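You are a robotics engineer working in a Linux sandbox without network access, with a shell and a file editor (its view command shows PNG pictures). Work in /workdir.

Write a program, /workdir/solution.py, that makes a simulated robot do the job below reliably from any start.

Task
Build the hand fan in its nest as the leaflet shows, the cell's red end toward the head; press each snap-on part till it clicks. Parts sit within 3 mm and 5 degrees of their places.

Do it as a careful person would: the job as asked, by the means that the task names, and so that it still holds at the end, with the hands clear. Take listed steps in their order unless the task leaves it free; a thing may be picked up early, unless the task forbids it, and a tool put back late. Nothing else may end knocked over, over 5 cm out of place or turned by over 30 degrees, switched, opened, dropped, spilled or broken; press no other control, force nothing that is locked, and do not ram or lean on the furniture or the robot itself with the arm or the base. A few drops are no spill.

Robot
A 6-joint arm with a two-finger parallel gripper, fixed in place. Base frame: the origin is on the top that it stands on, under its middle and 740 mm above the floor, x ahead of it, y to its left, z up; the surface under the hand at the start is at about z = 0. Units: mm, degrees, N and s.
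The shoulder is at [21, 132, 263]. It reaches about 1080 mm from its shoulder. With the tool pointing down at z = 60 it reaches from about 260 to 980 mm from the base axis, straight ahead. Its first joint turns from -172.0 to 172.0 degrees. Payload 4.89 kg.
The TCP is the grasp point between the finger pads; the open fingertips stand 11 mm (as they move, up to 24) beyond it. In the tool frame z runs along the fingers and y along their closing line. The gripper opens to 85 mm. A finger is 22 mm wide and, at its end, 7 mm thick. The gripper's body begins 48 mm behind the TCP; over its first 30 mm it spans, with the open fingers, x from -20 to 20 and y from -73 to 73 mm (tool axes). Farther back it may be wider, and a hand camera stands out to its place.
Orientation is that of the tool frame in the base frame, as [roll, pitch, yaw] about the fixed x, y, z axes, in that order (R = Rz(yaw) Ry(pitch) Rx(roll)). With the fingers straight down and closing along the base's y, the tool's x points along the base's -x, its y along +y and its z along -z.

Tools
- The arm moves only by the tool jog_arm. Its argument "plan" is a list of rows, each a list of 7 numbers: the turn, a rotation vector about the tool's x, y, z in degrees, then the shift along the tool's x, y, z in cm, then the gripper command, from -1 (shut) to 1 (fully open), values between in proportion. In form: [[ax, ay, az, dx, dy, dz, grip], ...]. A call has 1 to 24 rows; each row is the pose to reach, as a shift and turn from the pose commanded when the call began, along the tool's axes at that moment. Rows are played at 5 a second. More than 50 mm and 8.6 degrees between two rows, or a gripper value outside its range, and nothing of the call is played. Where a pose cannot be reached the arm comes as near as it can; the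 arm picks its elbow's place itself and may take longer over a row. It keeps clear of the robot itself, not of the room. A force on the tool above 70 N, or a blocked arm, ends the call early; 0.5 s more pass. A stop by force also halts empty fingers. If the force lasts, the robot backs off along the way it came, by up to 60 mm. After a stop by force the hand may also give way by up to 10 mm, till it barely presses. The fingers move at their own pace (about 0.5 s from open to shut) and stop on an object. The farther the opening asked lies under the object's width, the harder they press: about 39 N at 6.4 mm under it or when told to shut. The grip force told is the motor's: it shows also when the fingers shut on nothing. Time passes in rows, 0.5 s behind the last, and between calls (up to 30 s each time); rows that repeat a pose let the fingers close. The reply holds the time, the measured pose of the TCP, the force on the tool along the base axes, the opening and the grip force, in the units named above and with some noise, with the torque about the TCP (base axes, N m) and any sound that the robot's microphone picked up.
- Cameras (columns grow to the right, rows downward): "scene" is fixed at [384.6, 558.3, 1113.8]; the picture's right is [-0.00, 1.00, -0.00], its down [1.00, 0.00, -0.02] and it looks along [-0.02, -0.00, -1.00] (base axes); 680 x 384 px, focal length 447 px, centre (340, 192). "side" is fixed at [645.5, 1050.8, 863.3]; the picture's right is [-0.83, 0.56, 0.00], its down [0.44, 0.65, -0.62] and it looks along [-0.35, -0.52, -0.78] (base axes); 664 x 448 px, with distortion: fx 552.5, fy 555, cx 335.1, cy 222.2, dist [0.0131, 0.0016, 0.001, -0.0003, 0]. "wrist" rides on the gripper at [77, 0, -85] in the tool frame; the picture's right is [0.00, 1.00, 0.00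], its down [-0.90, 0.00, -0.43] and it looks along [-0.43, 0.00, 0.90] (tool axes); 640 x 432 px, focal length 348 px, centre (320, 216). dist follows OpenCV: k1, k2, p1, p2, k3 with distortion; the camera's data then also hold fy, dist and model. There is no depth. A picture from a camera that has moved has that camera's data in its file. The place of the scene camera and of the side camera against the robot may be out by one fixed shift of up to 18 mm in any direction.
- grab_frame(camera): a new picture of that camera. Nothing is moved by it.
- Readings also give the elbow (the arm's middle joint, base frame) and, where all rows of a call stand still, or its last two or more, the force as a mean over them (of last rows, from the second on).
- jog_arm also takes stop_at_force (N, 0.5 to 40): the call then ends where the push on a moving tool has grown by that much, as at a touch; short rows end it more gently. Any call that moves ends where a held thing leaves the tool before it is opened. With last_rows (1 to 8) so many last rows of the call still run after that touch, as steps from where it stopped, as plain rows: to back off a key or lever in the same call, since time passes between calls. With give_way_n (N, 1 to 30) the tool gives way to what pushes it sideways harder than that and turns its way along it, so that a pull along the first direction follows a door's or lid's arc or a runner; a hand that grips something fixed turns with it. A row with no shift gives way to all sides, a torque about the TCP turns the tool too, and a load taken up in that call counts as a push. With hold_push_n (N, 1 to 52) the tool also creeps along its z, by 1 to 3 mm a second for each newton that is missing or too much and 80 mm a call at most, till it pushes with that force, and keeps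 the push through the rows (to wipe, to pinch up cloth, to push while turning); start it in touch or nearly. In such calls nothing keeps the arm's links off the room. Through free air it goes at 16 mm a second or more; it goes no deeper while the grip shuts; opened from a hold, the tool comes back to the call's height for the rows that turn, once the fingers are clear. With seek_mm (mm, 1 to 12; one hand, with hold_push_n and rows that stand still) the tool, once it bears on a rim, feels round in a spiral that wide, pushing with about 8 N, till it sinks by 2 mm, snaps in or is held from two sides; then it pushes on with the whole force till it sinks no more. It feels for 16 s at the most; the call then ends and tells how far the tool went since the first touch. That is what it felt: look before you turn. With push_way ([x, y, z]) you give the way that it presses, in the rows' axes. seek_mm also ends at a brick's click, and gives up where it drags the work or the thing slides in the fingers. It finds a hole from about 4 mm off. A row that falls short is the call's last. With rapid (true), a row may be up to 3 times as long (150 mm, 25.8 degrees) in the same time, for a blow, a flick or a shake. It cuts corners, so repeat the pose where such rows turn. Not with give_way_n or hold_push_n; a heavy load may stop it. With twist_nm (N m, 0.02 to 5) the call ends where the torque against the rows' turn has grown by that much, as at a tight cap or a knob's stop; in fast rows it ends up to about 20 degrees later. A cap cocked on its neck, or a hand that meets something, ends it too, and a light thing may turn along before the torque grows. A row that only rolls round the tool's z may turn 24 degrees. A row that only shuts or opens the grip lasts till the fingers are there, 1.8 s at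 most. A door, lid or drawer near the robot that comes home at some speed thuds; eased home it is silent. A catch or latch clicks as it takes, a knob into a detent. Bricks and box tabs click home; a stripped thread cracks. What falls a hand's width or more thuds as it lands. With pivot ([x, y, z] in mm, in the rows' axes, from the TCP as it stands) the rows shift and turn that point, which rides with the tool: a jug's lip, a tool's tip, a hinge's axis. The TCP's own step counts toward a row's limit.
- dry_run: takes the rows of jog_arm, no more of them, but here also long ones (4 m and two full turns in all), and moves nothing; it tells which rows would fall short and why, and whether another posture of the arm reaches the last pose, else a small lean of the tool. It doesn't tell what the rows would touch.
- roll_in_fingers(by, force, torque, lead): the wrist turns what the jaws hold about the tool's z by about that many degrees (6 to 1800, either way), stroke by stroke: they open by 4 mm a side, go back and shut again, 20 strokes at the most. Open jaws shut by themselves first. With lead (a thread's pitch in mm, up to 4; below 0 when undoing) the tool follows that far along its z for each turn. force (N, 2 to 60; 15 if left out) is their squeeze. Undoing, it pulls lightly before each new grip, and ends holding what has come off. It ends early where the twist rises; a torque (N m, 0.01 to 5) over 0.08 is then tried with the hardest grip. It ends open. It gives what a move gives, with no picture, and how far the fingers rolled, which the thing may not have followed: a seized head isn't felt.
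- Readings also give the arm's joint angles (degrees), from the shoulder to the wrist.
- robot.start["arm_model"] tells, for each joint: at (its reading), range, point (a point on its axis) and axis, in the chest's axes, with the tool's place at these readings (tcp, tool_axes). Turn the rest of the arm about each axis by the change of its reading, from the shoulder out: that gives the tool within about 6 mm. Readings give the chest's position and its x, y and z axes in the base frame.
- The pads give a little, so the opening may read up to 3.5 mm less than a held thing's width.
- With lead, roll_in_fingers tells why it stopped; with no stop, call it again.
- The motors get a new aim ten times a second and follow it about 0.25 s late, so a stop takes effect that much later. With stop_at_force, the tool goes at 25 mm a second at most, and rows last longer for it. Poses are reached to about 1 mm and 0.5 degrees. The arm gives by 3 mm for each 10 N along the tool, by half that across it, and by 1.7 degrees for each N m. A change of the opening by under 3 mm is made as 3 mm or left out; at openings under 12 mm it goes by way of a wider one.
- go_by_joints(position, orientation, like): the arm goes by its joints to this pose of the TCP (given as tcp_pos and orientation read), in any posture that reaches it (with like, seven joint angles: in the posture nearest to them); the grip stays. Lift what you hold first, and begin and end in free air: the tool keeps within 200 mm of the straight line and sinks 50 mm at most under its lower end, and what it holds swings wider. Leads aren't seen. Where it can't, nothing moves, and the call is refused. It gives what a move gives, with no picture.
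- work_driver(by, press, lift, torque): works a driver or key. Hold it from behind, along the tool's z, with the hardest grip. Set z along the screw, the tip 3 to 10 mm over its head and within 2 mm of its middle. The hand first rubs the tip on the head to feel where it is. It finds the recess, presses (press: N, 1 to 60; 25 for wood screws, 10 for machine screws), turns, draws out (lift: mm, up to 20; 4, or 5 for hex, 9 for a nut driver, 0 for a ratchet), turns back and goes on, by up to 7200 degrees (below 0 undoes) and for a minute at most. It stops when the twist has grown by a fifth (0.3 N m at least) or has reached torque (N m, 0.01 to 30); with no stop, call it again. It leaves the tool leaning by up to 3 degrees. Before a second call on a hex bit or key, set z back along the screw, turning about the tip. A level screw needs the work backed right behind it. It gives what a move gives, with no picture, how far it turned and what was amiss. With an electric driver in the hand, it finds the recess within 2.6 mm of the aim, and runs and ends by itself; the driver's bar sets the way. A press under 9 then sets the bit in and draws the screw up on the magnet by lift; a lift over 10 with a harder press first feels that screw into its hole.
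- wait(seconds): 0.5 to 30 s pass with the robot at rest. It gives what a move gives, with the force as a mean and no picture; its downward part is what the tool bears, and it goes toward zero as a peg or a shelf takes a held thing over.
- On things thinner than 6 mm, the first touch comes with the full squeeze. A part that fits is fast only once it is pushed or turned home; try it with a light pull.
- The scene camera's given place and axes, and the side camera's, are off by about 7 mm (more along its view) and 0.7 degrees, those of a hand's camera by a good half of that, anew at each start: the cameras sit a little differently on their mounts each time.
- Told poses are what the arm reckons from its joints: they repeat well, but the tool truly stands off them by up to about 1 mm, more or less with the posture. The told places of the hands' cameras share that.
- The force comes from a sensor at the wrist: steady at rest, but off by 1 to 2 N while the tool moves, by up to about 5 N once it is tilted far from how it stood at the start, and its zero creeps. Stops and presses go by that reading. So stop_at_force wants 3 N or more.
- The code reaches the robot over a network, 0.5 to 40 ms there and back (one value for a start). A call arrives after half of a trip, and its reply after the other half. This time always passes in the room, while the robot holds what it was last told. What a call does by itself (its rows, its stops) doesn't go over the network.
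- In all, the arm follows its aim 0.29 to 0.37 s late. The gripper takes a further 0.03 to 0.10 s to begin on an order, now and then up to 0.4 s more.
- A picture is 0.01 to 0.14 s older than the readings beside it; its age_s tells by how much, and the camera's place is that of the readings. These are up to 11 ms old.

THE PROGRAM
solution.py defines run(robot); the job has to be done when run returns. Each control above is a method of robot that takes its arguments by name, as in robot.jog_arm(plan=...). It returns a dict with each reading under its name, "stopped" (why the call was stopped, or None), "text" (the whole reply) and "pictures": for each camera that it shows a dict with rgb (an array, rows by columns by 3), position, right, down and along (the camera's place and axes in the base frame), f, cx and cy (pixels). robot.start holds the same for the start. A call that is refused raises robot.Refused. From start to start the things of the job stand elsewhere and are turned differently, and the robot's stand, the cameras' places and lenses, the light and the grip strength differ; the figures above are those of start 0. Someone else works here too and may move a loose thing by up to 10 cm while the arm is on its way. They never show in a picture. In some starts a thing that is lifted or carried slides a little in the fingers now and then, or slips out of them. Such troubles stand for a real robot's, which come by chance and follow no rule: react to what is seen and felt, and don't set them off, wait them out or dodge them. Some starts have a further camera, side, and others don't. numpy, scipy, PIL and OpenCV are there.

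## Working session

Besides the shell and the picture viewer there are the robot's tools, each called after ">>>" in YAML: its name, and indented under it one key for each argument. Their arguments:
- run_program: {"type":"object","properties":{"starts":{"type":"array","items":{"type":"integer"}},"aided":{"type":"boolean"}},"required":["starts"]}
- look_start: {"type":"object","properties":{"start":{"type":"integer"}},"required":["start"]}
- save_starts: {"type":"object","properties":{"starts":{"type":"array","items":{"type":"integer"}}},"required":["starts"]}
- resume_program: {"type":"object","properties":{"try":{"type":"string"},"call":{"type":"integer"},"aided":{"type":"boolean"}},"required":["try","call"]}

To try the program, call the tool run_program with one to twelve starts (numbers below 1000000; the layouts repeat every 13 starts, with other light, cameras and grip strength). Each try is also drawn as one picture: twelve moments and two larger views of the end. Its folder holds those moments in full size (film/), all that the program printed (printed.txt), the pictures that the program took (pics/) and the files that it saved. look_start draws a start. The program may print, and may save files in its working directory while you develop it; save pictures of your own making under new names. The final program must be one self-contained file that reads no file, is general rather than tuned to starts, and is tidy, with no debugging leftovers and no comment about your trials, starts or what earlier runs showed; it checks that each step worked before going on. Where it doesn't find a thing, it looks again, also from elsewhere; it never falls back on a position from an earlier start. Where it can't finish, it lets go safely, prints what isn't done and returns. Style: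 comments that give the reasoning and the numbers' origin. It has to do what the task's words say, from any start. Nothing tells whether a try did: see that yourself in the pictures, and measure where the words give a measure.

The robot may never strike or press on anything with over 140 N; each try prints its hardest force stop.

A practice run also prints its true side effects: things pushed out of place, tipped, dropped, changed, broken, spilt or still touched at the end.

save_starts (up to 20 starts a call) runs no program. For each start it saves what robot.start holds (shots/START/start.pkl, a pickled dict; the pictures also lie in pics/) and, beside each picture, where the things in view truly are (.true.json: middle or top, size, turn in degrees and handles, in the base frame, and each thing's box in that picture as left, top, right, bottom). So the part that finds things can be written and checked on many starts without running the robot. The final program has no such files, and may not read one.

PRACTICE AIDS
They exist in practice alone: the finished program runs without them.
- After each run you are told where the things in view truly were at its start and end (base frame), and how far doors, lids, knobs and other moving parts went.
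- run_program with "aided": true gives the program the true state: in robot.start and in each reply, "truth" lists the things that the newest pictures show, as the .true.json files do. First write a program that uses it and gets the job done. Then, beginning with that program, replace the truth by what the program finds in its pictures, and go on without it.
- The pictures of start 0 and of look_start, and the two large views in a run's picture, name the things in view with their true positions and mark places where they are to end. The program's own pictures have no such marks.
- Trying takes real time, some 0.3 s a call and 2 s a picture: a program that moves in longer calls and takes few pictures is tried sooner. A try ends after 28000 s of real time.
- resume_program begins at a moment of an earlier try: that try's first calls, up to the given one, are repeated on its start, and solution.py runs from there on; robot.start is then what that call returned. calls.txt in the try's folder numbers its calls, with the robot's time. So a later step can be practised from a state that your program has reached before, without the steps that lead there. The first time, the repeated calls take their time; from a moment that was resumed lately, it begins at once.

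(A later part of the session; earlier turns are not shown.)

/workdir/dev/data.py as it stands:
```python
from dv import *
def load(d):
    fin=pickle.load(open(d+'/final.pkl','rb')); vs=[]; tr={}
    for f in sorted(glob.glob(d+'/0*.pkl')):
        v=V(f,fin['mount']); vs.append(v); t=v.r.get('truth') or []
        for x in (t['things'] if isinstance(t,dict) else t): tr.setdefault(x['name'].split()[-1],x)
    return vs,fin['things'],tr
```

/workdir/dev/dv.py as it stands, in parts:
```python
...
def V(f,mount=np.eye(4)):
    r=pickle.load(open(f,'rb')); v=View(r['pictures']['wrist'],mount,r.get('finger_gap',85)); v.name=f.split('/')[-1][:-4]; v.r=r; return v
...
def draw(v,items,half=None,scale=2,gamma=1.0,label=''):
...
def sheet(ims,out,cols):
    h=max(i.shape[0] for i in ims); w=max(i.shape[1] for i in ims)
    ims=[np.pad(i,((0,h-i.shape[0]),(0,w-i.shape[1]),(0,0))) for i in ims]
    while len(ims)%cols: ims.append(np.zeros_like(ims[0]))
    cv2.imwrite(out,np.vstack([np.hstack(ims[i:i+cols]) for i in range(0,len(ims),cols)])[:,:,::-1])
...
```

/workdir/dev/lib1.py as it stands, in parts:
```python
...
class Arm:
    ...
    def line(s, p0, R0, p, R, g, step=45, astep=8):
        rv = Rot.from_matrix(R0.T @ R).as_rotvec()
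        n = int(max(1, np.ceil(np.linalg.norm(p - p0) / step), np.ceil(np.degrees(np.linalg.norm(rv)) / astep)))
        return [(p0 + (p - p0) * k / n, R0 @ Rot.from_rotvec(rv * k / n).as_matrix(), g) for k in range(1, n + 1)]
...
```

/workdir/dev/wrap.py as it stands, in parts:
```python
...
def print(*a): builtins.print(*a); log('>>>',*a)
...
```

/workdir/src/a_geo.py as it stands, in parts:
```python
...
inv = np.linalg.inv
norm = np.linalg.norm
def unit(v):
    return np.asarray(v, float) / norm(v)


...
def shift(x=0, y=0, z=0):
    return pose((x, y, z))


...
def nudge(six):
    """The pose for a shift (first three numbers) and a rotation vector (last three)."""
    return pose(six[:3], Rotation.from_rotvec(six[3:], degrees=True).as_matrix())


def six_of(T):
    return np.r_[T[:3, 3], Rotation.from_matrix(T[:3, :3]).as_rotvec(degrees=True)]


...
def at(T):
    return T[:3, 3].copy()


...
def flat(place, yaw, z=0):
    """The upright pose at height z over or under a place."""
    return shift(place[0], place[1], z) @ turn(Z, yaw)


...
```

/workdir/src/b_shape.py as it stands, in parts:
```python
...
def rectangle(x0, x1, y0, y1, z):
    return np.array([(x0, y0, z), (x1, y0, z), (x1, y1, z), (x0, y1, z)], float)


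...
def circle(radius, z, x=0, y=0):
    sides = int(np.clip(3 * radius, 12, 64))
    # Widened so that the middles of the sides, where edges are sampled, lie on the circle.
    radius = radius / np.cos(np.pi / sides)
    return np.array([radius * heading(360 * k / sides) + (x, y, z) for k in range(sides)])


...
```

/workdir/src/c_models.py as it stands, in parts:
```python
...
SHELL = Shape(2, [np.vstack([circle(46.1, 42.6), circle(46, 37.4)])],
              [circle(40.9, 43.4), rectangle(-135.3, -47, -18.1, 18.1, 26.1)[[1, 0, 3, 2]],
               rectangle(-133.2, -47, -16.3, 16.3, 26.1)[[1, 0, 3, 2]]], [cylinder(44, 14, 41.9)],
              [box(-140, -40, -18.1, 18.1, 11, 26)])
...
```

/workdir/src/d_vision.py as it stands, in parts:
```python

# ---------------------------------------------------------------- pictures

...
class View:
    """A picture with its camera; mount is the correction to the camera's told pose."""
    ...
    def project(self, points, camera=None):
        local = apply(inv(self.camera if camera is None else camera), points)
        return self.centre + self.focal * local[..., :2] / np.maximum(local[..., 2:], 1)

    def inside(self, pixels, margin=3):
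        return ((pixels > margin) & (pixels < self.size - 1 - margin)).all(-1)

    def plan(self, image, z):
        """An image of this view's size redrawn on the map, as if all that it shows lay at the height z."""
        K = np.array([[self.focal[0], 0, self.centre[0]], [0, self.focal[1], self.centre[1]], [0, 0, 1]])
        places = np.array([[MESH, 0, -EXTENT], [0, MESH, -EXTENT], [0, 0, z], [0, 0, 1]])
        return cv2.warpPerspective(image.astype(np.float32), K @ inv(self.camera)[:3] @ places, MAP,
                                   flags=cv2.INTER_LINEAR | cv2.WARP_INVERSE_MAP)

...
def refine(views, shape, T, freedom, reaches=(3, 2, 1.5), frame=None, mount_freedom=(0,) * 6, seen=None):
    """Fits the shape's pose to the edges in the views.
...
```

View /workdir/dev/m1.png

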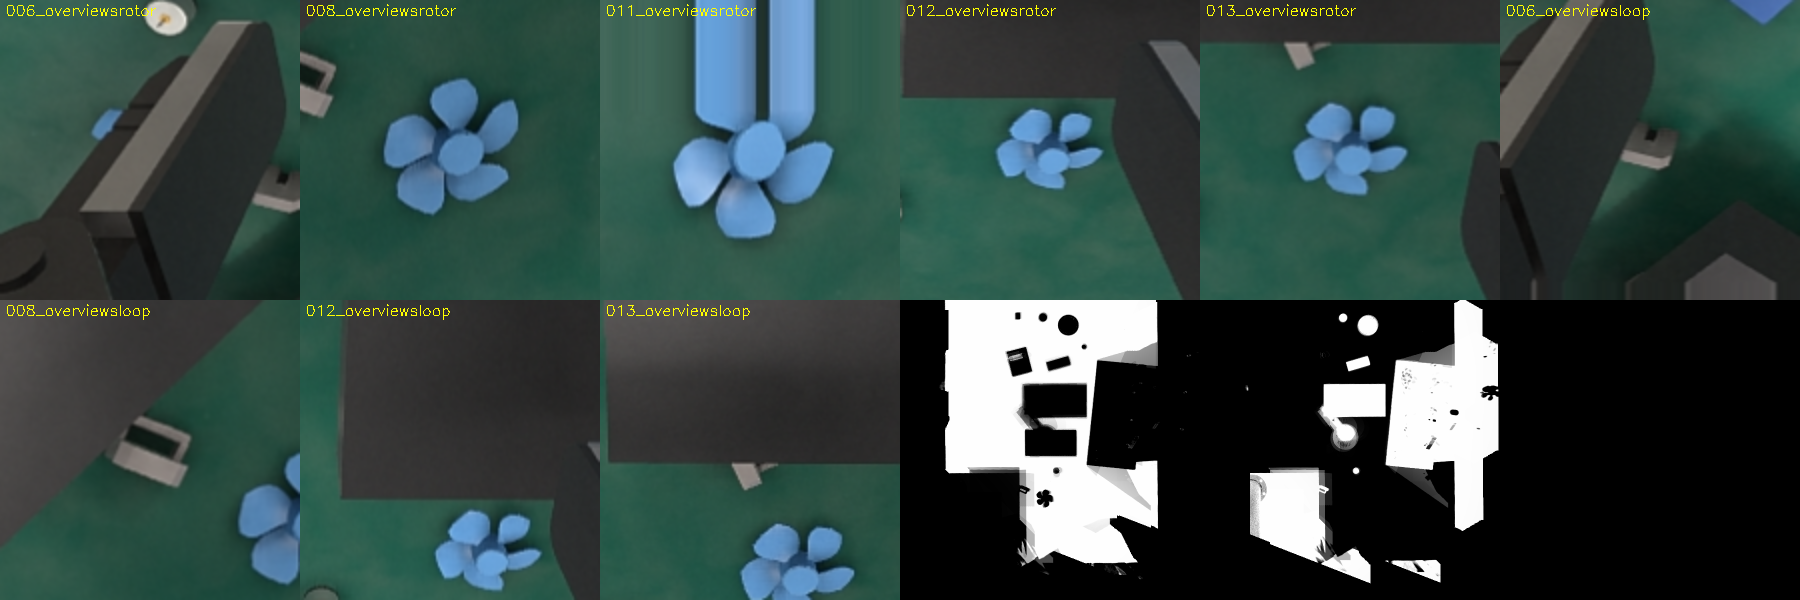

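```bash
cd /workdir/dev; python3 - <<'E'
from data import *
ims=[]
for s,names in ((16,('008','012','013')),(24,('007','010','011')),(21,('001',)),(14,None),(23,None)):
    vs,th,tr=load(f'../runs/028_start{s}')
    sel=[v for v in vs if (v.name[:3] in names if names else v.inside(v.project([130,0,40]),10))][:3]
    for v in sel:
        im=(255*(v.rgb/255)**.6).astype(np.uint8).copy()
        for z,c in ((0,(255,255,0)),(60,(255,0,255))):
            for x in (100,150):
                P=v.project(np.array([(x,y,z) for y in range(-250,251,10)],float))
                for p in P[v.inside(P)]: cv2.circle(im,tuple(p.round().astype(int)),1,c,-1)
        cv2.putText(im,f'{s} {v.name} cam {at(v.camera).round()}',(5,15),0,.5,(255,255,0)); ims.append(im)
sheet(ims[:9],'m1.png',3)
E
```

```text
(no output)
```

View /workdir/dev/m1.png

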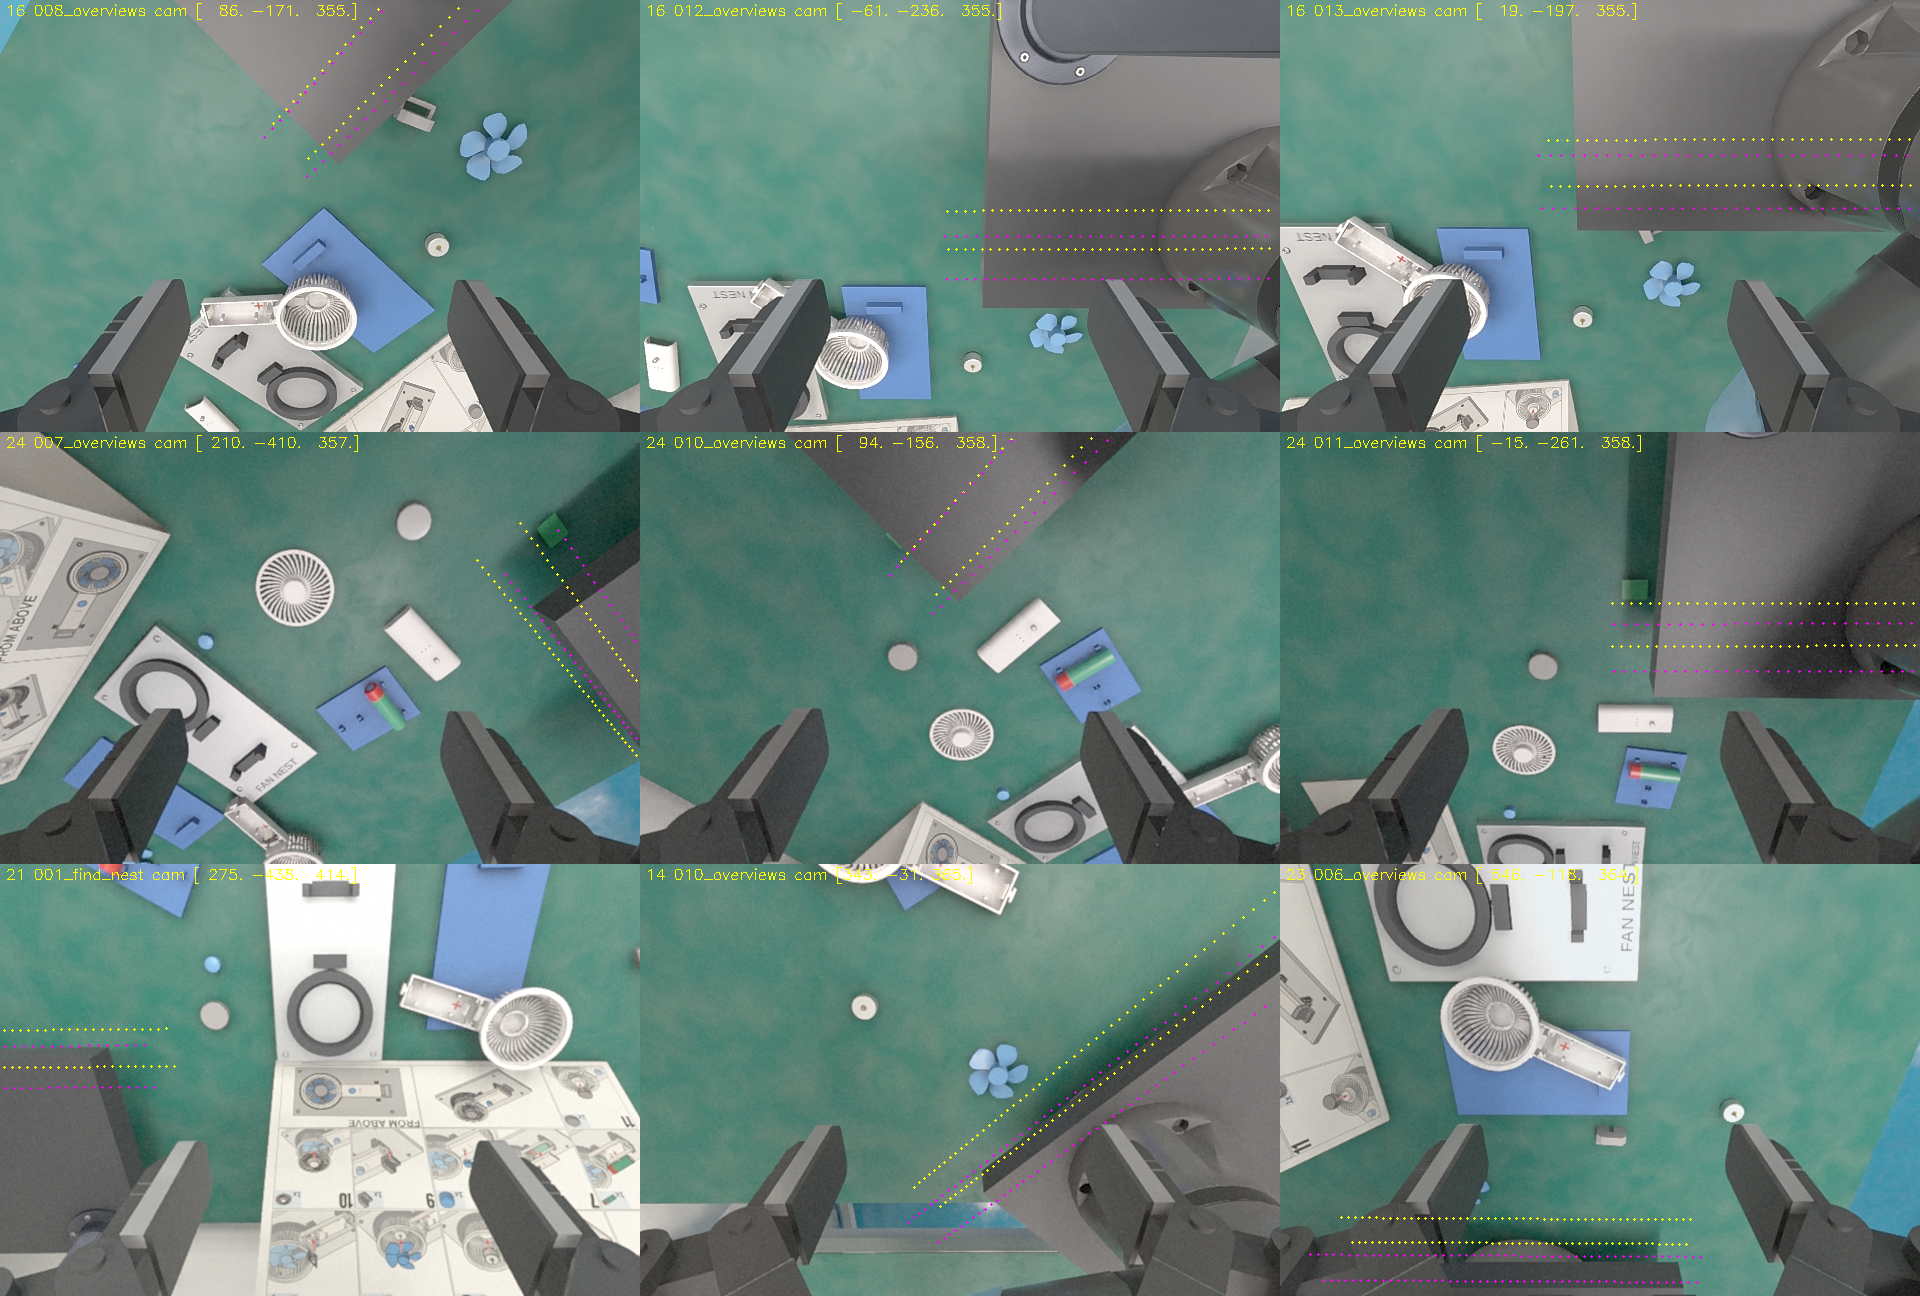

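```bash
cd /workdir/dev; python3 - <<'E'
from data import *
def tri(s,obs):
    vs,th,tr=load(f'../runs/028_start{s}'); A=[];b=[]
    for n,u in obs.items():
        v=[v for v in vs if v.name[:3]==n][0]; d=unit(v.camera[:3,:3]@np.r_[(np.array(u)-v.centre)/v.focal,1]); M=np.eye(3)-np.outer(d,d); A.append(M); b.append(M@at(v.camera))
    p=np.linalg.lstsq(np.vstack(A),np.concatenate(b),rcond=None)[0]; print(s,p,[norm(M@p-bb).round(1) for M,bb in zip(A,b)])
tri(16,{'008':(338,163),'012':(343,308),'013':(297,230)})
tri(24,{'010':(320,168),'011':(375,265)})
def onz(s,n,u,z):
    vs,th,tr=load(f'../runs/028_start{s}'); v=[v for v in vs if v.name[:3]==n][0]; d=v.camera[:3,:3]@np.r_[(np.array(u)-v.centre)/v.focal,1]; return at(v.camera)+d*(z-v.camera[2,3])/d[2]
for z in (60,70,80,100,110): print(z,onz(24,'007',(531,175),z),onz(24,'007',(548,191),z),onz(21,'001',(92,185),z),onz(21,'001',(108,185),z),onz(14,'010',(343,320),z),onz(14,'010',(344,328),z))
# plan views at z=100 from the scene camera
ims=[]
for s in range(13):
    best=None
    for k in (s,s+13,s+26):
        if k>32: continue
        st=pickle.load(open(f'../shots/{k}/start.pkl','rb')); v=View(st['pictures']['scene'])
        im=v.plan(v.rgb,100)[550-175:550+175,550-175:550+175]; sc=(im.sum(2)>0).mean()
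        if best is None or sc>best[0]: best=(sc,im)
    im=(255*(best[1]/255)**.6).astype(np.uint8).copy()
    for t in (-200,-100,0,100,200): cv2.line(im,(175+t//2,0),(175+t//2,8),(255,255,0)); cv2.line(im,(0,175+t//2),(8,175+t//2),(255,255,0))
    cv2.rectangle(im,(175-90,175-100),(175+80,175+100),(255,0,255)); cv2.putText(im,str(s),(20,20),0,.6,(255,255,0)); ims.append(im)
sheet(ims,'m1.png',5)
E
```

```text
16 [ 149.76 -214.9   104.6 ] [np.float64(0.5), np.float64(0.3), np.float64(0.3)]
24 [ 150.5  -214.74  102.81] [np.float64(1.1), np.float64(1.1)]
60 [ 150.03 -208.23   60.  ] [ 147.34 -183.83   60.  ] [ 145.9 -192.4   60. ] [ 145.75 -209.65   60.  ] [128.72 145.54  60.  ] [119.26 152.91  60.  ]
70 [ 152.04 -215.05   70.  ] [ 149.44 -191.47   70.  ] [ 149.55 -199.33   70.  ] [ 149.4 -216.1   70. ] [135.76 139.74  70.  ] [126.61 146.86  70.  ]
80 [ 154.05 -221.86   80.  ] [ 151.54 -199.12   80.  ] [ 153.2  -206.26   80.  ] [ 153.05 -222.54   80.  ] [142.8  133.93  80.  ] [133.96 140.81  80.  ]
100 [ 158.06 -235.5   100.  ] [ 155.74 -214.4   100.  ] [ 160.49 -220.13  100.  ] [ 160.35 -235.43  100.  ] [156.88 122.31 100.  ] [148.66 128.71 100.  ]
110 [ 160.07 -242.32  110.  ] [ 157.83 -222.04  110.  ] [ 164.13 -227.06  110.  ] [ 164.   -241.88  110.  ] [163.92 116.5  110.  ] [156.01 122.66 110.  ]
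```

View /workdir/dev/m1.png

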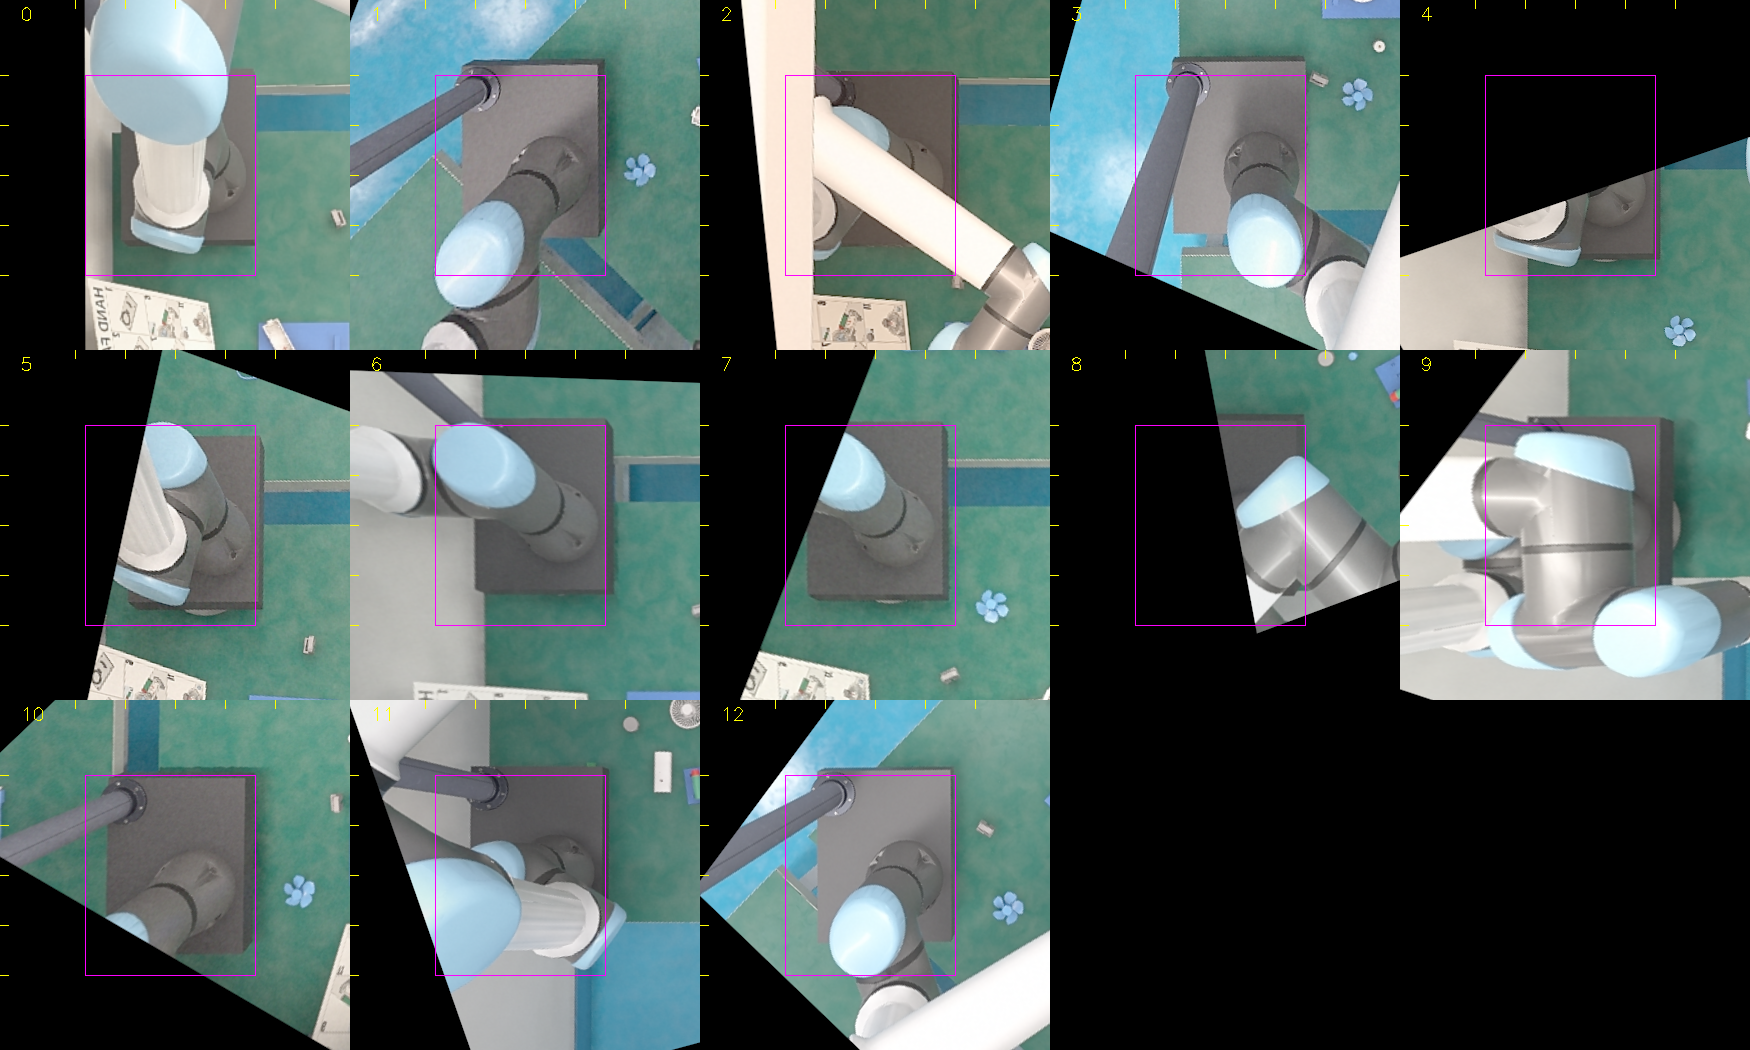

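```bash
cd /workdir; cd dev; python3 - <<'E'
from data import *
print({tuple(np.round(pickle.load(open(f'../shots/{s}/start.pkl','rb'))['chest position'],-1)) for s in range(33)})
fs=sorted(glob.glob('../runs/011_start12/*sh_*.pkl')); print([f.split('/')[-1] for f in fs])
M=nudge(np.array([.15,-1.4,.22,0,.04,-.41])); N12=flat((622.5,-154.1),44.87)
vs=[V(f,M) for f in fs]
S,s=refine(vs,SHELL,N12@shift(z=12.5),(1,1,1,.5,.5,.5)); print(six_of(inv(N12)@S),s)
sheet([draw(v,[(SHELL,S)],None,1.5) for v in vs[:4]],'m1.png',2)
E
```

```text
{(np.float64(-0.0), np.float64(-0.0), np.float64(260.0))}
['001_sh_270_b.pkl', '002_sh_270_a.pkl', '003_sh_180_d.pkl', '004_sh_180_b.pkl', '005_sh_180_c.pkl', '006_sh_180_a.pkl', '007_sh_90_c.pkl', '008_sh_90_d.pkl', '009_sh_90_a.pkl', '010_sh_90_b.pkl', '011_sh_0_c.pkl', '012_sh_0_a.pkl', '013_sh_0_d.pkl', '014_sh_0_b.pkl']
[-0.25  0.07 12.24  0.16 -0.03  0.18] 0.8431785078491665
```

View /workdir/dev/m1.png

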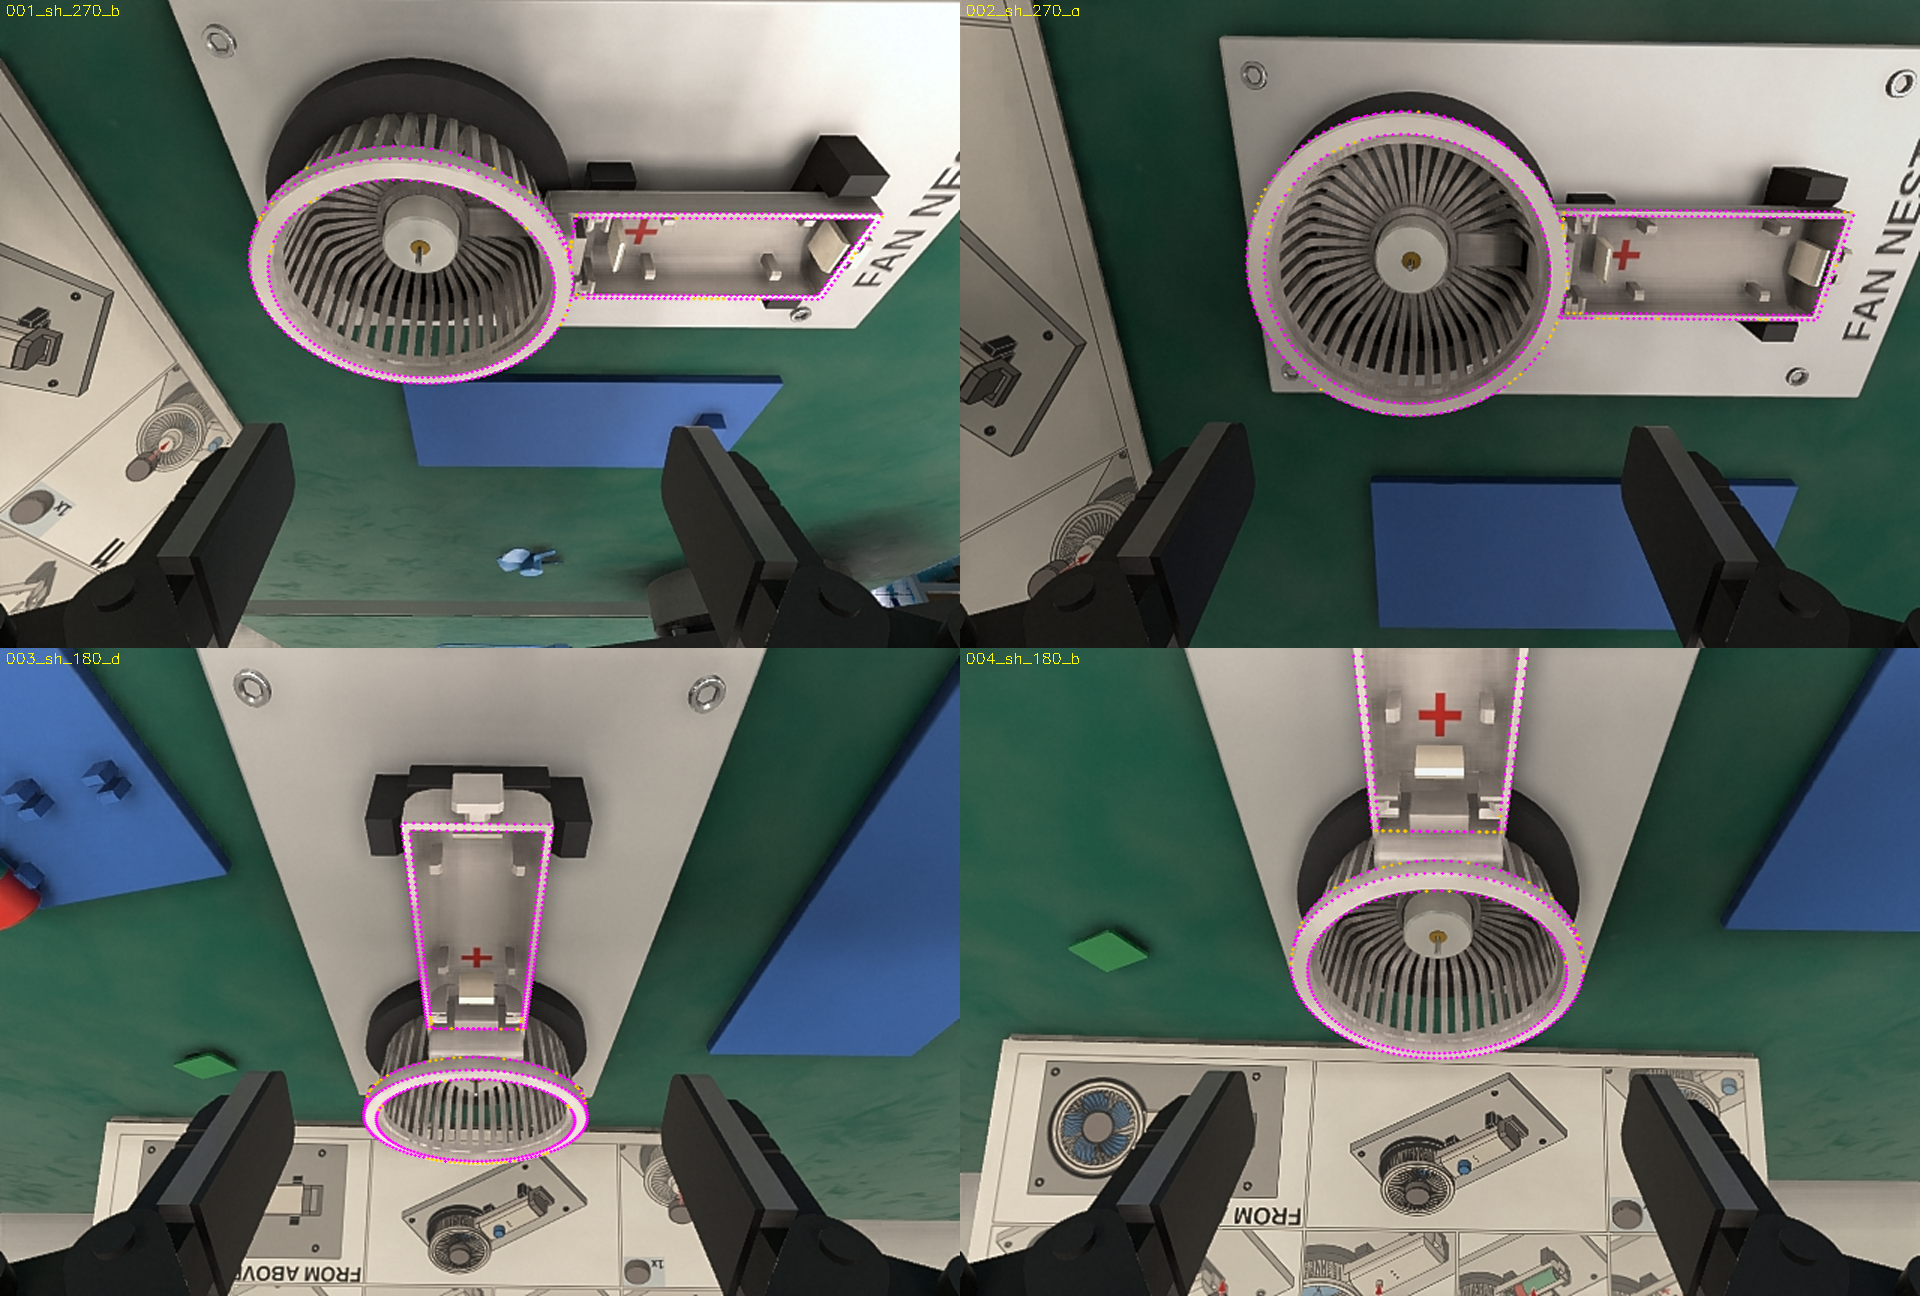

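```bash
cd /workdir && ls && wc -l src/*.py dev/*.py && cat mk.sh && cat src/a_geo.py src/b_shape.py
```

```text
dev
mk.sh
old
pics
runs
shots
solution.py
src
start0
    75 src/a_geo.py
    91 src/b_shape.py
    69 src/c_models.py
   191 src/d_vision.py
   169 src/e_arm.py
    97 src/f_room.py
    74 src/g_find.py
   112 src/h_job.py
     7 dev/data.py
    57 dev/dv.py
    15 dev/e1.py
    26 dev/e10.py
    26 dev/e11.py
     8 dev/e12.py
    10 dev/e13.py
     6 dev/e14.py
    23 dev/e15.py
    11 dev/e16.py
    13 dev/e17.py
     6 dev/e18.py
     9 dev/e19.py
    26 dev/e2.py
    24 dev/e3.py
    33 dev/e4.py
    16 dev/e5.py
    20 dev/e6.py
    27 dev/e7.py
    16 dev/e8.py
    11 dev/e9.py
   144 dev/fit0.py
    55 dev/lib0.py
   117 dev/lib1.py
     9 dev/mc.py
    10 dev/mj.py
    32 dev/models0.py
    13 dev/t1.py
    24 dev/t10.py
     9 dev/t11.py
     9 dev/t12.py
    29 dev/t2.py
    30 dev/t20.py
    32 dev/t3.py
    32 dev/t4.py
    10 dev/t5.py
    36 dev/t6.py
    17 dev/t7.py
     9 dev/t8.py
     9 dev/t9.py
    29 dev/view.py
    55 dev/wrap.py
    18 dev/x0.py
    31 dev/x1.py
    11 dev/x2.py
   107 dev/xs.py
  2145 total
#!/bin/bash
# mk.sh [dev]  -> solution.py
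cd /workdir
if [ "$1" = dev ]; then cat src/[a-z]_*.py dev/wrap.py $2 > solution.py; else cat src/[a-z]_*.py > solution.py; fi
python3 -c "import ast;ast.parse(open('/workdir/solution.py').read())" && wc -l solution.py
import collections
import contextlib
import copy
import functools
import itertools

import cv2
import numpy as np
from scipy.spatial import ConvexHull
from scipy.spatial.transform import Rotation

# ---------------------------------------------------------------- geometry
# Poses are 4 x 4 matrices; lengths are in mm and angles in degrees.

X, Y, Z = np.eye(3)
inv = np.linalg.inv
norm = np.linalg.norm


def unit(v):
    return np.asarray(v, float) / norm(v)


def pose(place=(0, 0, 0), axes=np.eye(3)):
    T = np.eye(4)
    T[:3, :3], T[:3, 3] = axes, place
    return T


def shift(x=0, y=0, z=0):
    return pose((x, y, z))


def turn(axis, degrees):
    return pose(axes=Rotation.from_rotvec(unit(axis) * degrees, degrees=True).as_matrix())


def nudge(six):
    """The pose for a shift (first three numbers) and a rotation vector (last three)."""
    return pose(six[:3], Rotation.from_rotvec(six[3:], degrees=True).as_matrix())


def six_of(T):
    return np.r_[T[:3, 3], Rotation.from_matrix(T[:3, :3]).as_rotvec(degrees=True)]


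def apply(T, points):
    return np.asarray(points, float) @ T[:3, :3].T + T[:3, 3]


def at(T):
    return T[:3, 3].copy()


def heading(degrees):
    return np.array([np.cos(np.radians(degrees)), np.sin(np.radians(degrees)), 0])


def bearing(v):
    return np.degrees(np.arctan2(v[1], v[0]))


def flat(place, yaw, z=0):
    """The upright pose at height z over or under a place."""
    return shift(place[0], place[1], z) @ turn(Z, yaw)


def apart(A, B):
    """Distance and angle between two poses."""
    six = six_of(inv(A) @ B)
    return norm(six[:3]), norm(six[3:])


DOWN = turn(X, 180)  # fingers straight down, closing along y, the camera on the +x side


# ---------------------------------------------------------------- shapes

def rectangle(x0, x1, y0, y1, z):
    return np.array([(x0, y0, z), (x1, y0, z), (x1, y1, z), (x0, y1, z)], float)


def box(x0, x1, y0, y1, z0, z1):
    return np.vstack([rectangle(x0, x1, y0, y1, z0), rectangle(x0, x1, y0, y1, z1)])


def circle(radius, z, x=0, y=0):
    sides = int(np.clip(3 * radius, 12, 64))
    # Widened so that the middles of the sides, where edges are sampled, lie on the circle.
    radius = radius / np.cos(np.pi / sides)
    return np.array([radius * heading(360 * k / sides) + (x, y, z) for k in range(sides)])


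def cylinder(radius, z0, z1, x=0, y=0):
    return np.vstack([circle(radius, z0, x, y), circle(radius, z1, x, y)])


def faces(corners):
    """The planes that bound the convex hull of the corners."""
    return np.unique(ConvexHull(corners).equations.round(5), axis=0)


def hidden(points, eye, solids):
    """Which points lie in, or seen from the eye behind, one of the convex solids."""
    result = np.zeros(len(points), bool)
    for planes in solids:
        # Each solid is shrunk by 0.15 mm so that it does not hide its own edges.
        a = points @ planes[:, :3].T + planes[:, 3] + 0.15
        b = planes[:, :3] @ eye + planes[:, 3] + 0.15
        crossing = a / np.where(a == b, 1e-9, a - b)
        enters = np.where(a > 0, np.where(b < a, crossing, 9), 0).max(1)
        leaves = np.where((b > 0) & (b > a), crossing, 1).min(1)
        result |= enters < leaves
    return result


class Shape:
    """A thing's edges, sampled at a spacing, and the room that it takes.

    solids are convex pieces, given by their corners, whose edges show; marks are loops of edges on faces that
    look up; screens only hide edges, and bulk only takes room.
    """

    def __init__(self, spacing, solids=(), marks=(), screens=(), bulk=()):
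        samples = []

        def edge(a, b, left, right, sharp):
            count = max(1, round(norm(b - a) / spacing))
            for k in range(count):
                samples.append([*(a + (b - a) * (k + 0.5) / count), *unit(b - a), *left, *right, sharp])

        for corners in solids:
            hull = ConvexHull(corners)
            normals = hull.equations[:, :3]
            for i, j in ((i, j) for i, row in enumerate(hull.neighbors) for j in row if i < j):
                if normals[i] @ normals[j] < 0.99999:
                    a, b = corners[np.intersect1d(hull.simplices[i], hull.simplices[j])]
                    # Two faces that both show differ enough in shade only at a bend of over 50 degrees.
                    edge(a, b, normals[i], normals[j], normals[i] @ normals[j] < 0.64)
        for loop in marks:
            for a, b in zip(loop, np.roll(loop, -1, axis=0)):
                edge(a, b, Z, Z, True)
        self.samples = np.array(samples)
        self.solids = [faces(corners) for corners in (*solids, *screens)]
        self.bodies = [*solids, *screens, *bulk]
        self.corners = np.vstack(self.bodies)

    def plus(self, other, T):
        """This shape with another fixed to it at the pose T."""
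        both = copy.copy(self)
        points, *directions, sharp = np.split(other.samples, [3, 6, 9, 12], axis=1)
        moved = np.hstack([apply(T, points), *(d @ T[:3, :3].T for d in directions), sharp])
        both.samples = np.vstack([self.samples, moved])
        both.solids = self.solids + [planes @ inv(T) for planes in other.solids]
        both.bodies = self.bodies + [apply(T, body) for body in other.bodies]
        both.corners = np.vstack(both.bodies)
        return both

    def edges(self, eye):
        """Points and directions of the edges that show from the eye (in the shape's frame)."""
        points, tangents, left, right, sharp = np.split(self.samples, [3, 6, 9, 12], axis=1)
        first, second = (((eye - points) * n).sum(1) > 0 for n in (left, right))
        shows = (first != second) | (first & (sharp[:, 0] > 0))
        shows[shows] = ~hidden(points[shows], eye, self.solids)
        return points[shows], tangents[shows]
```

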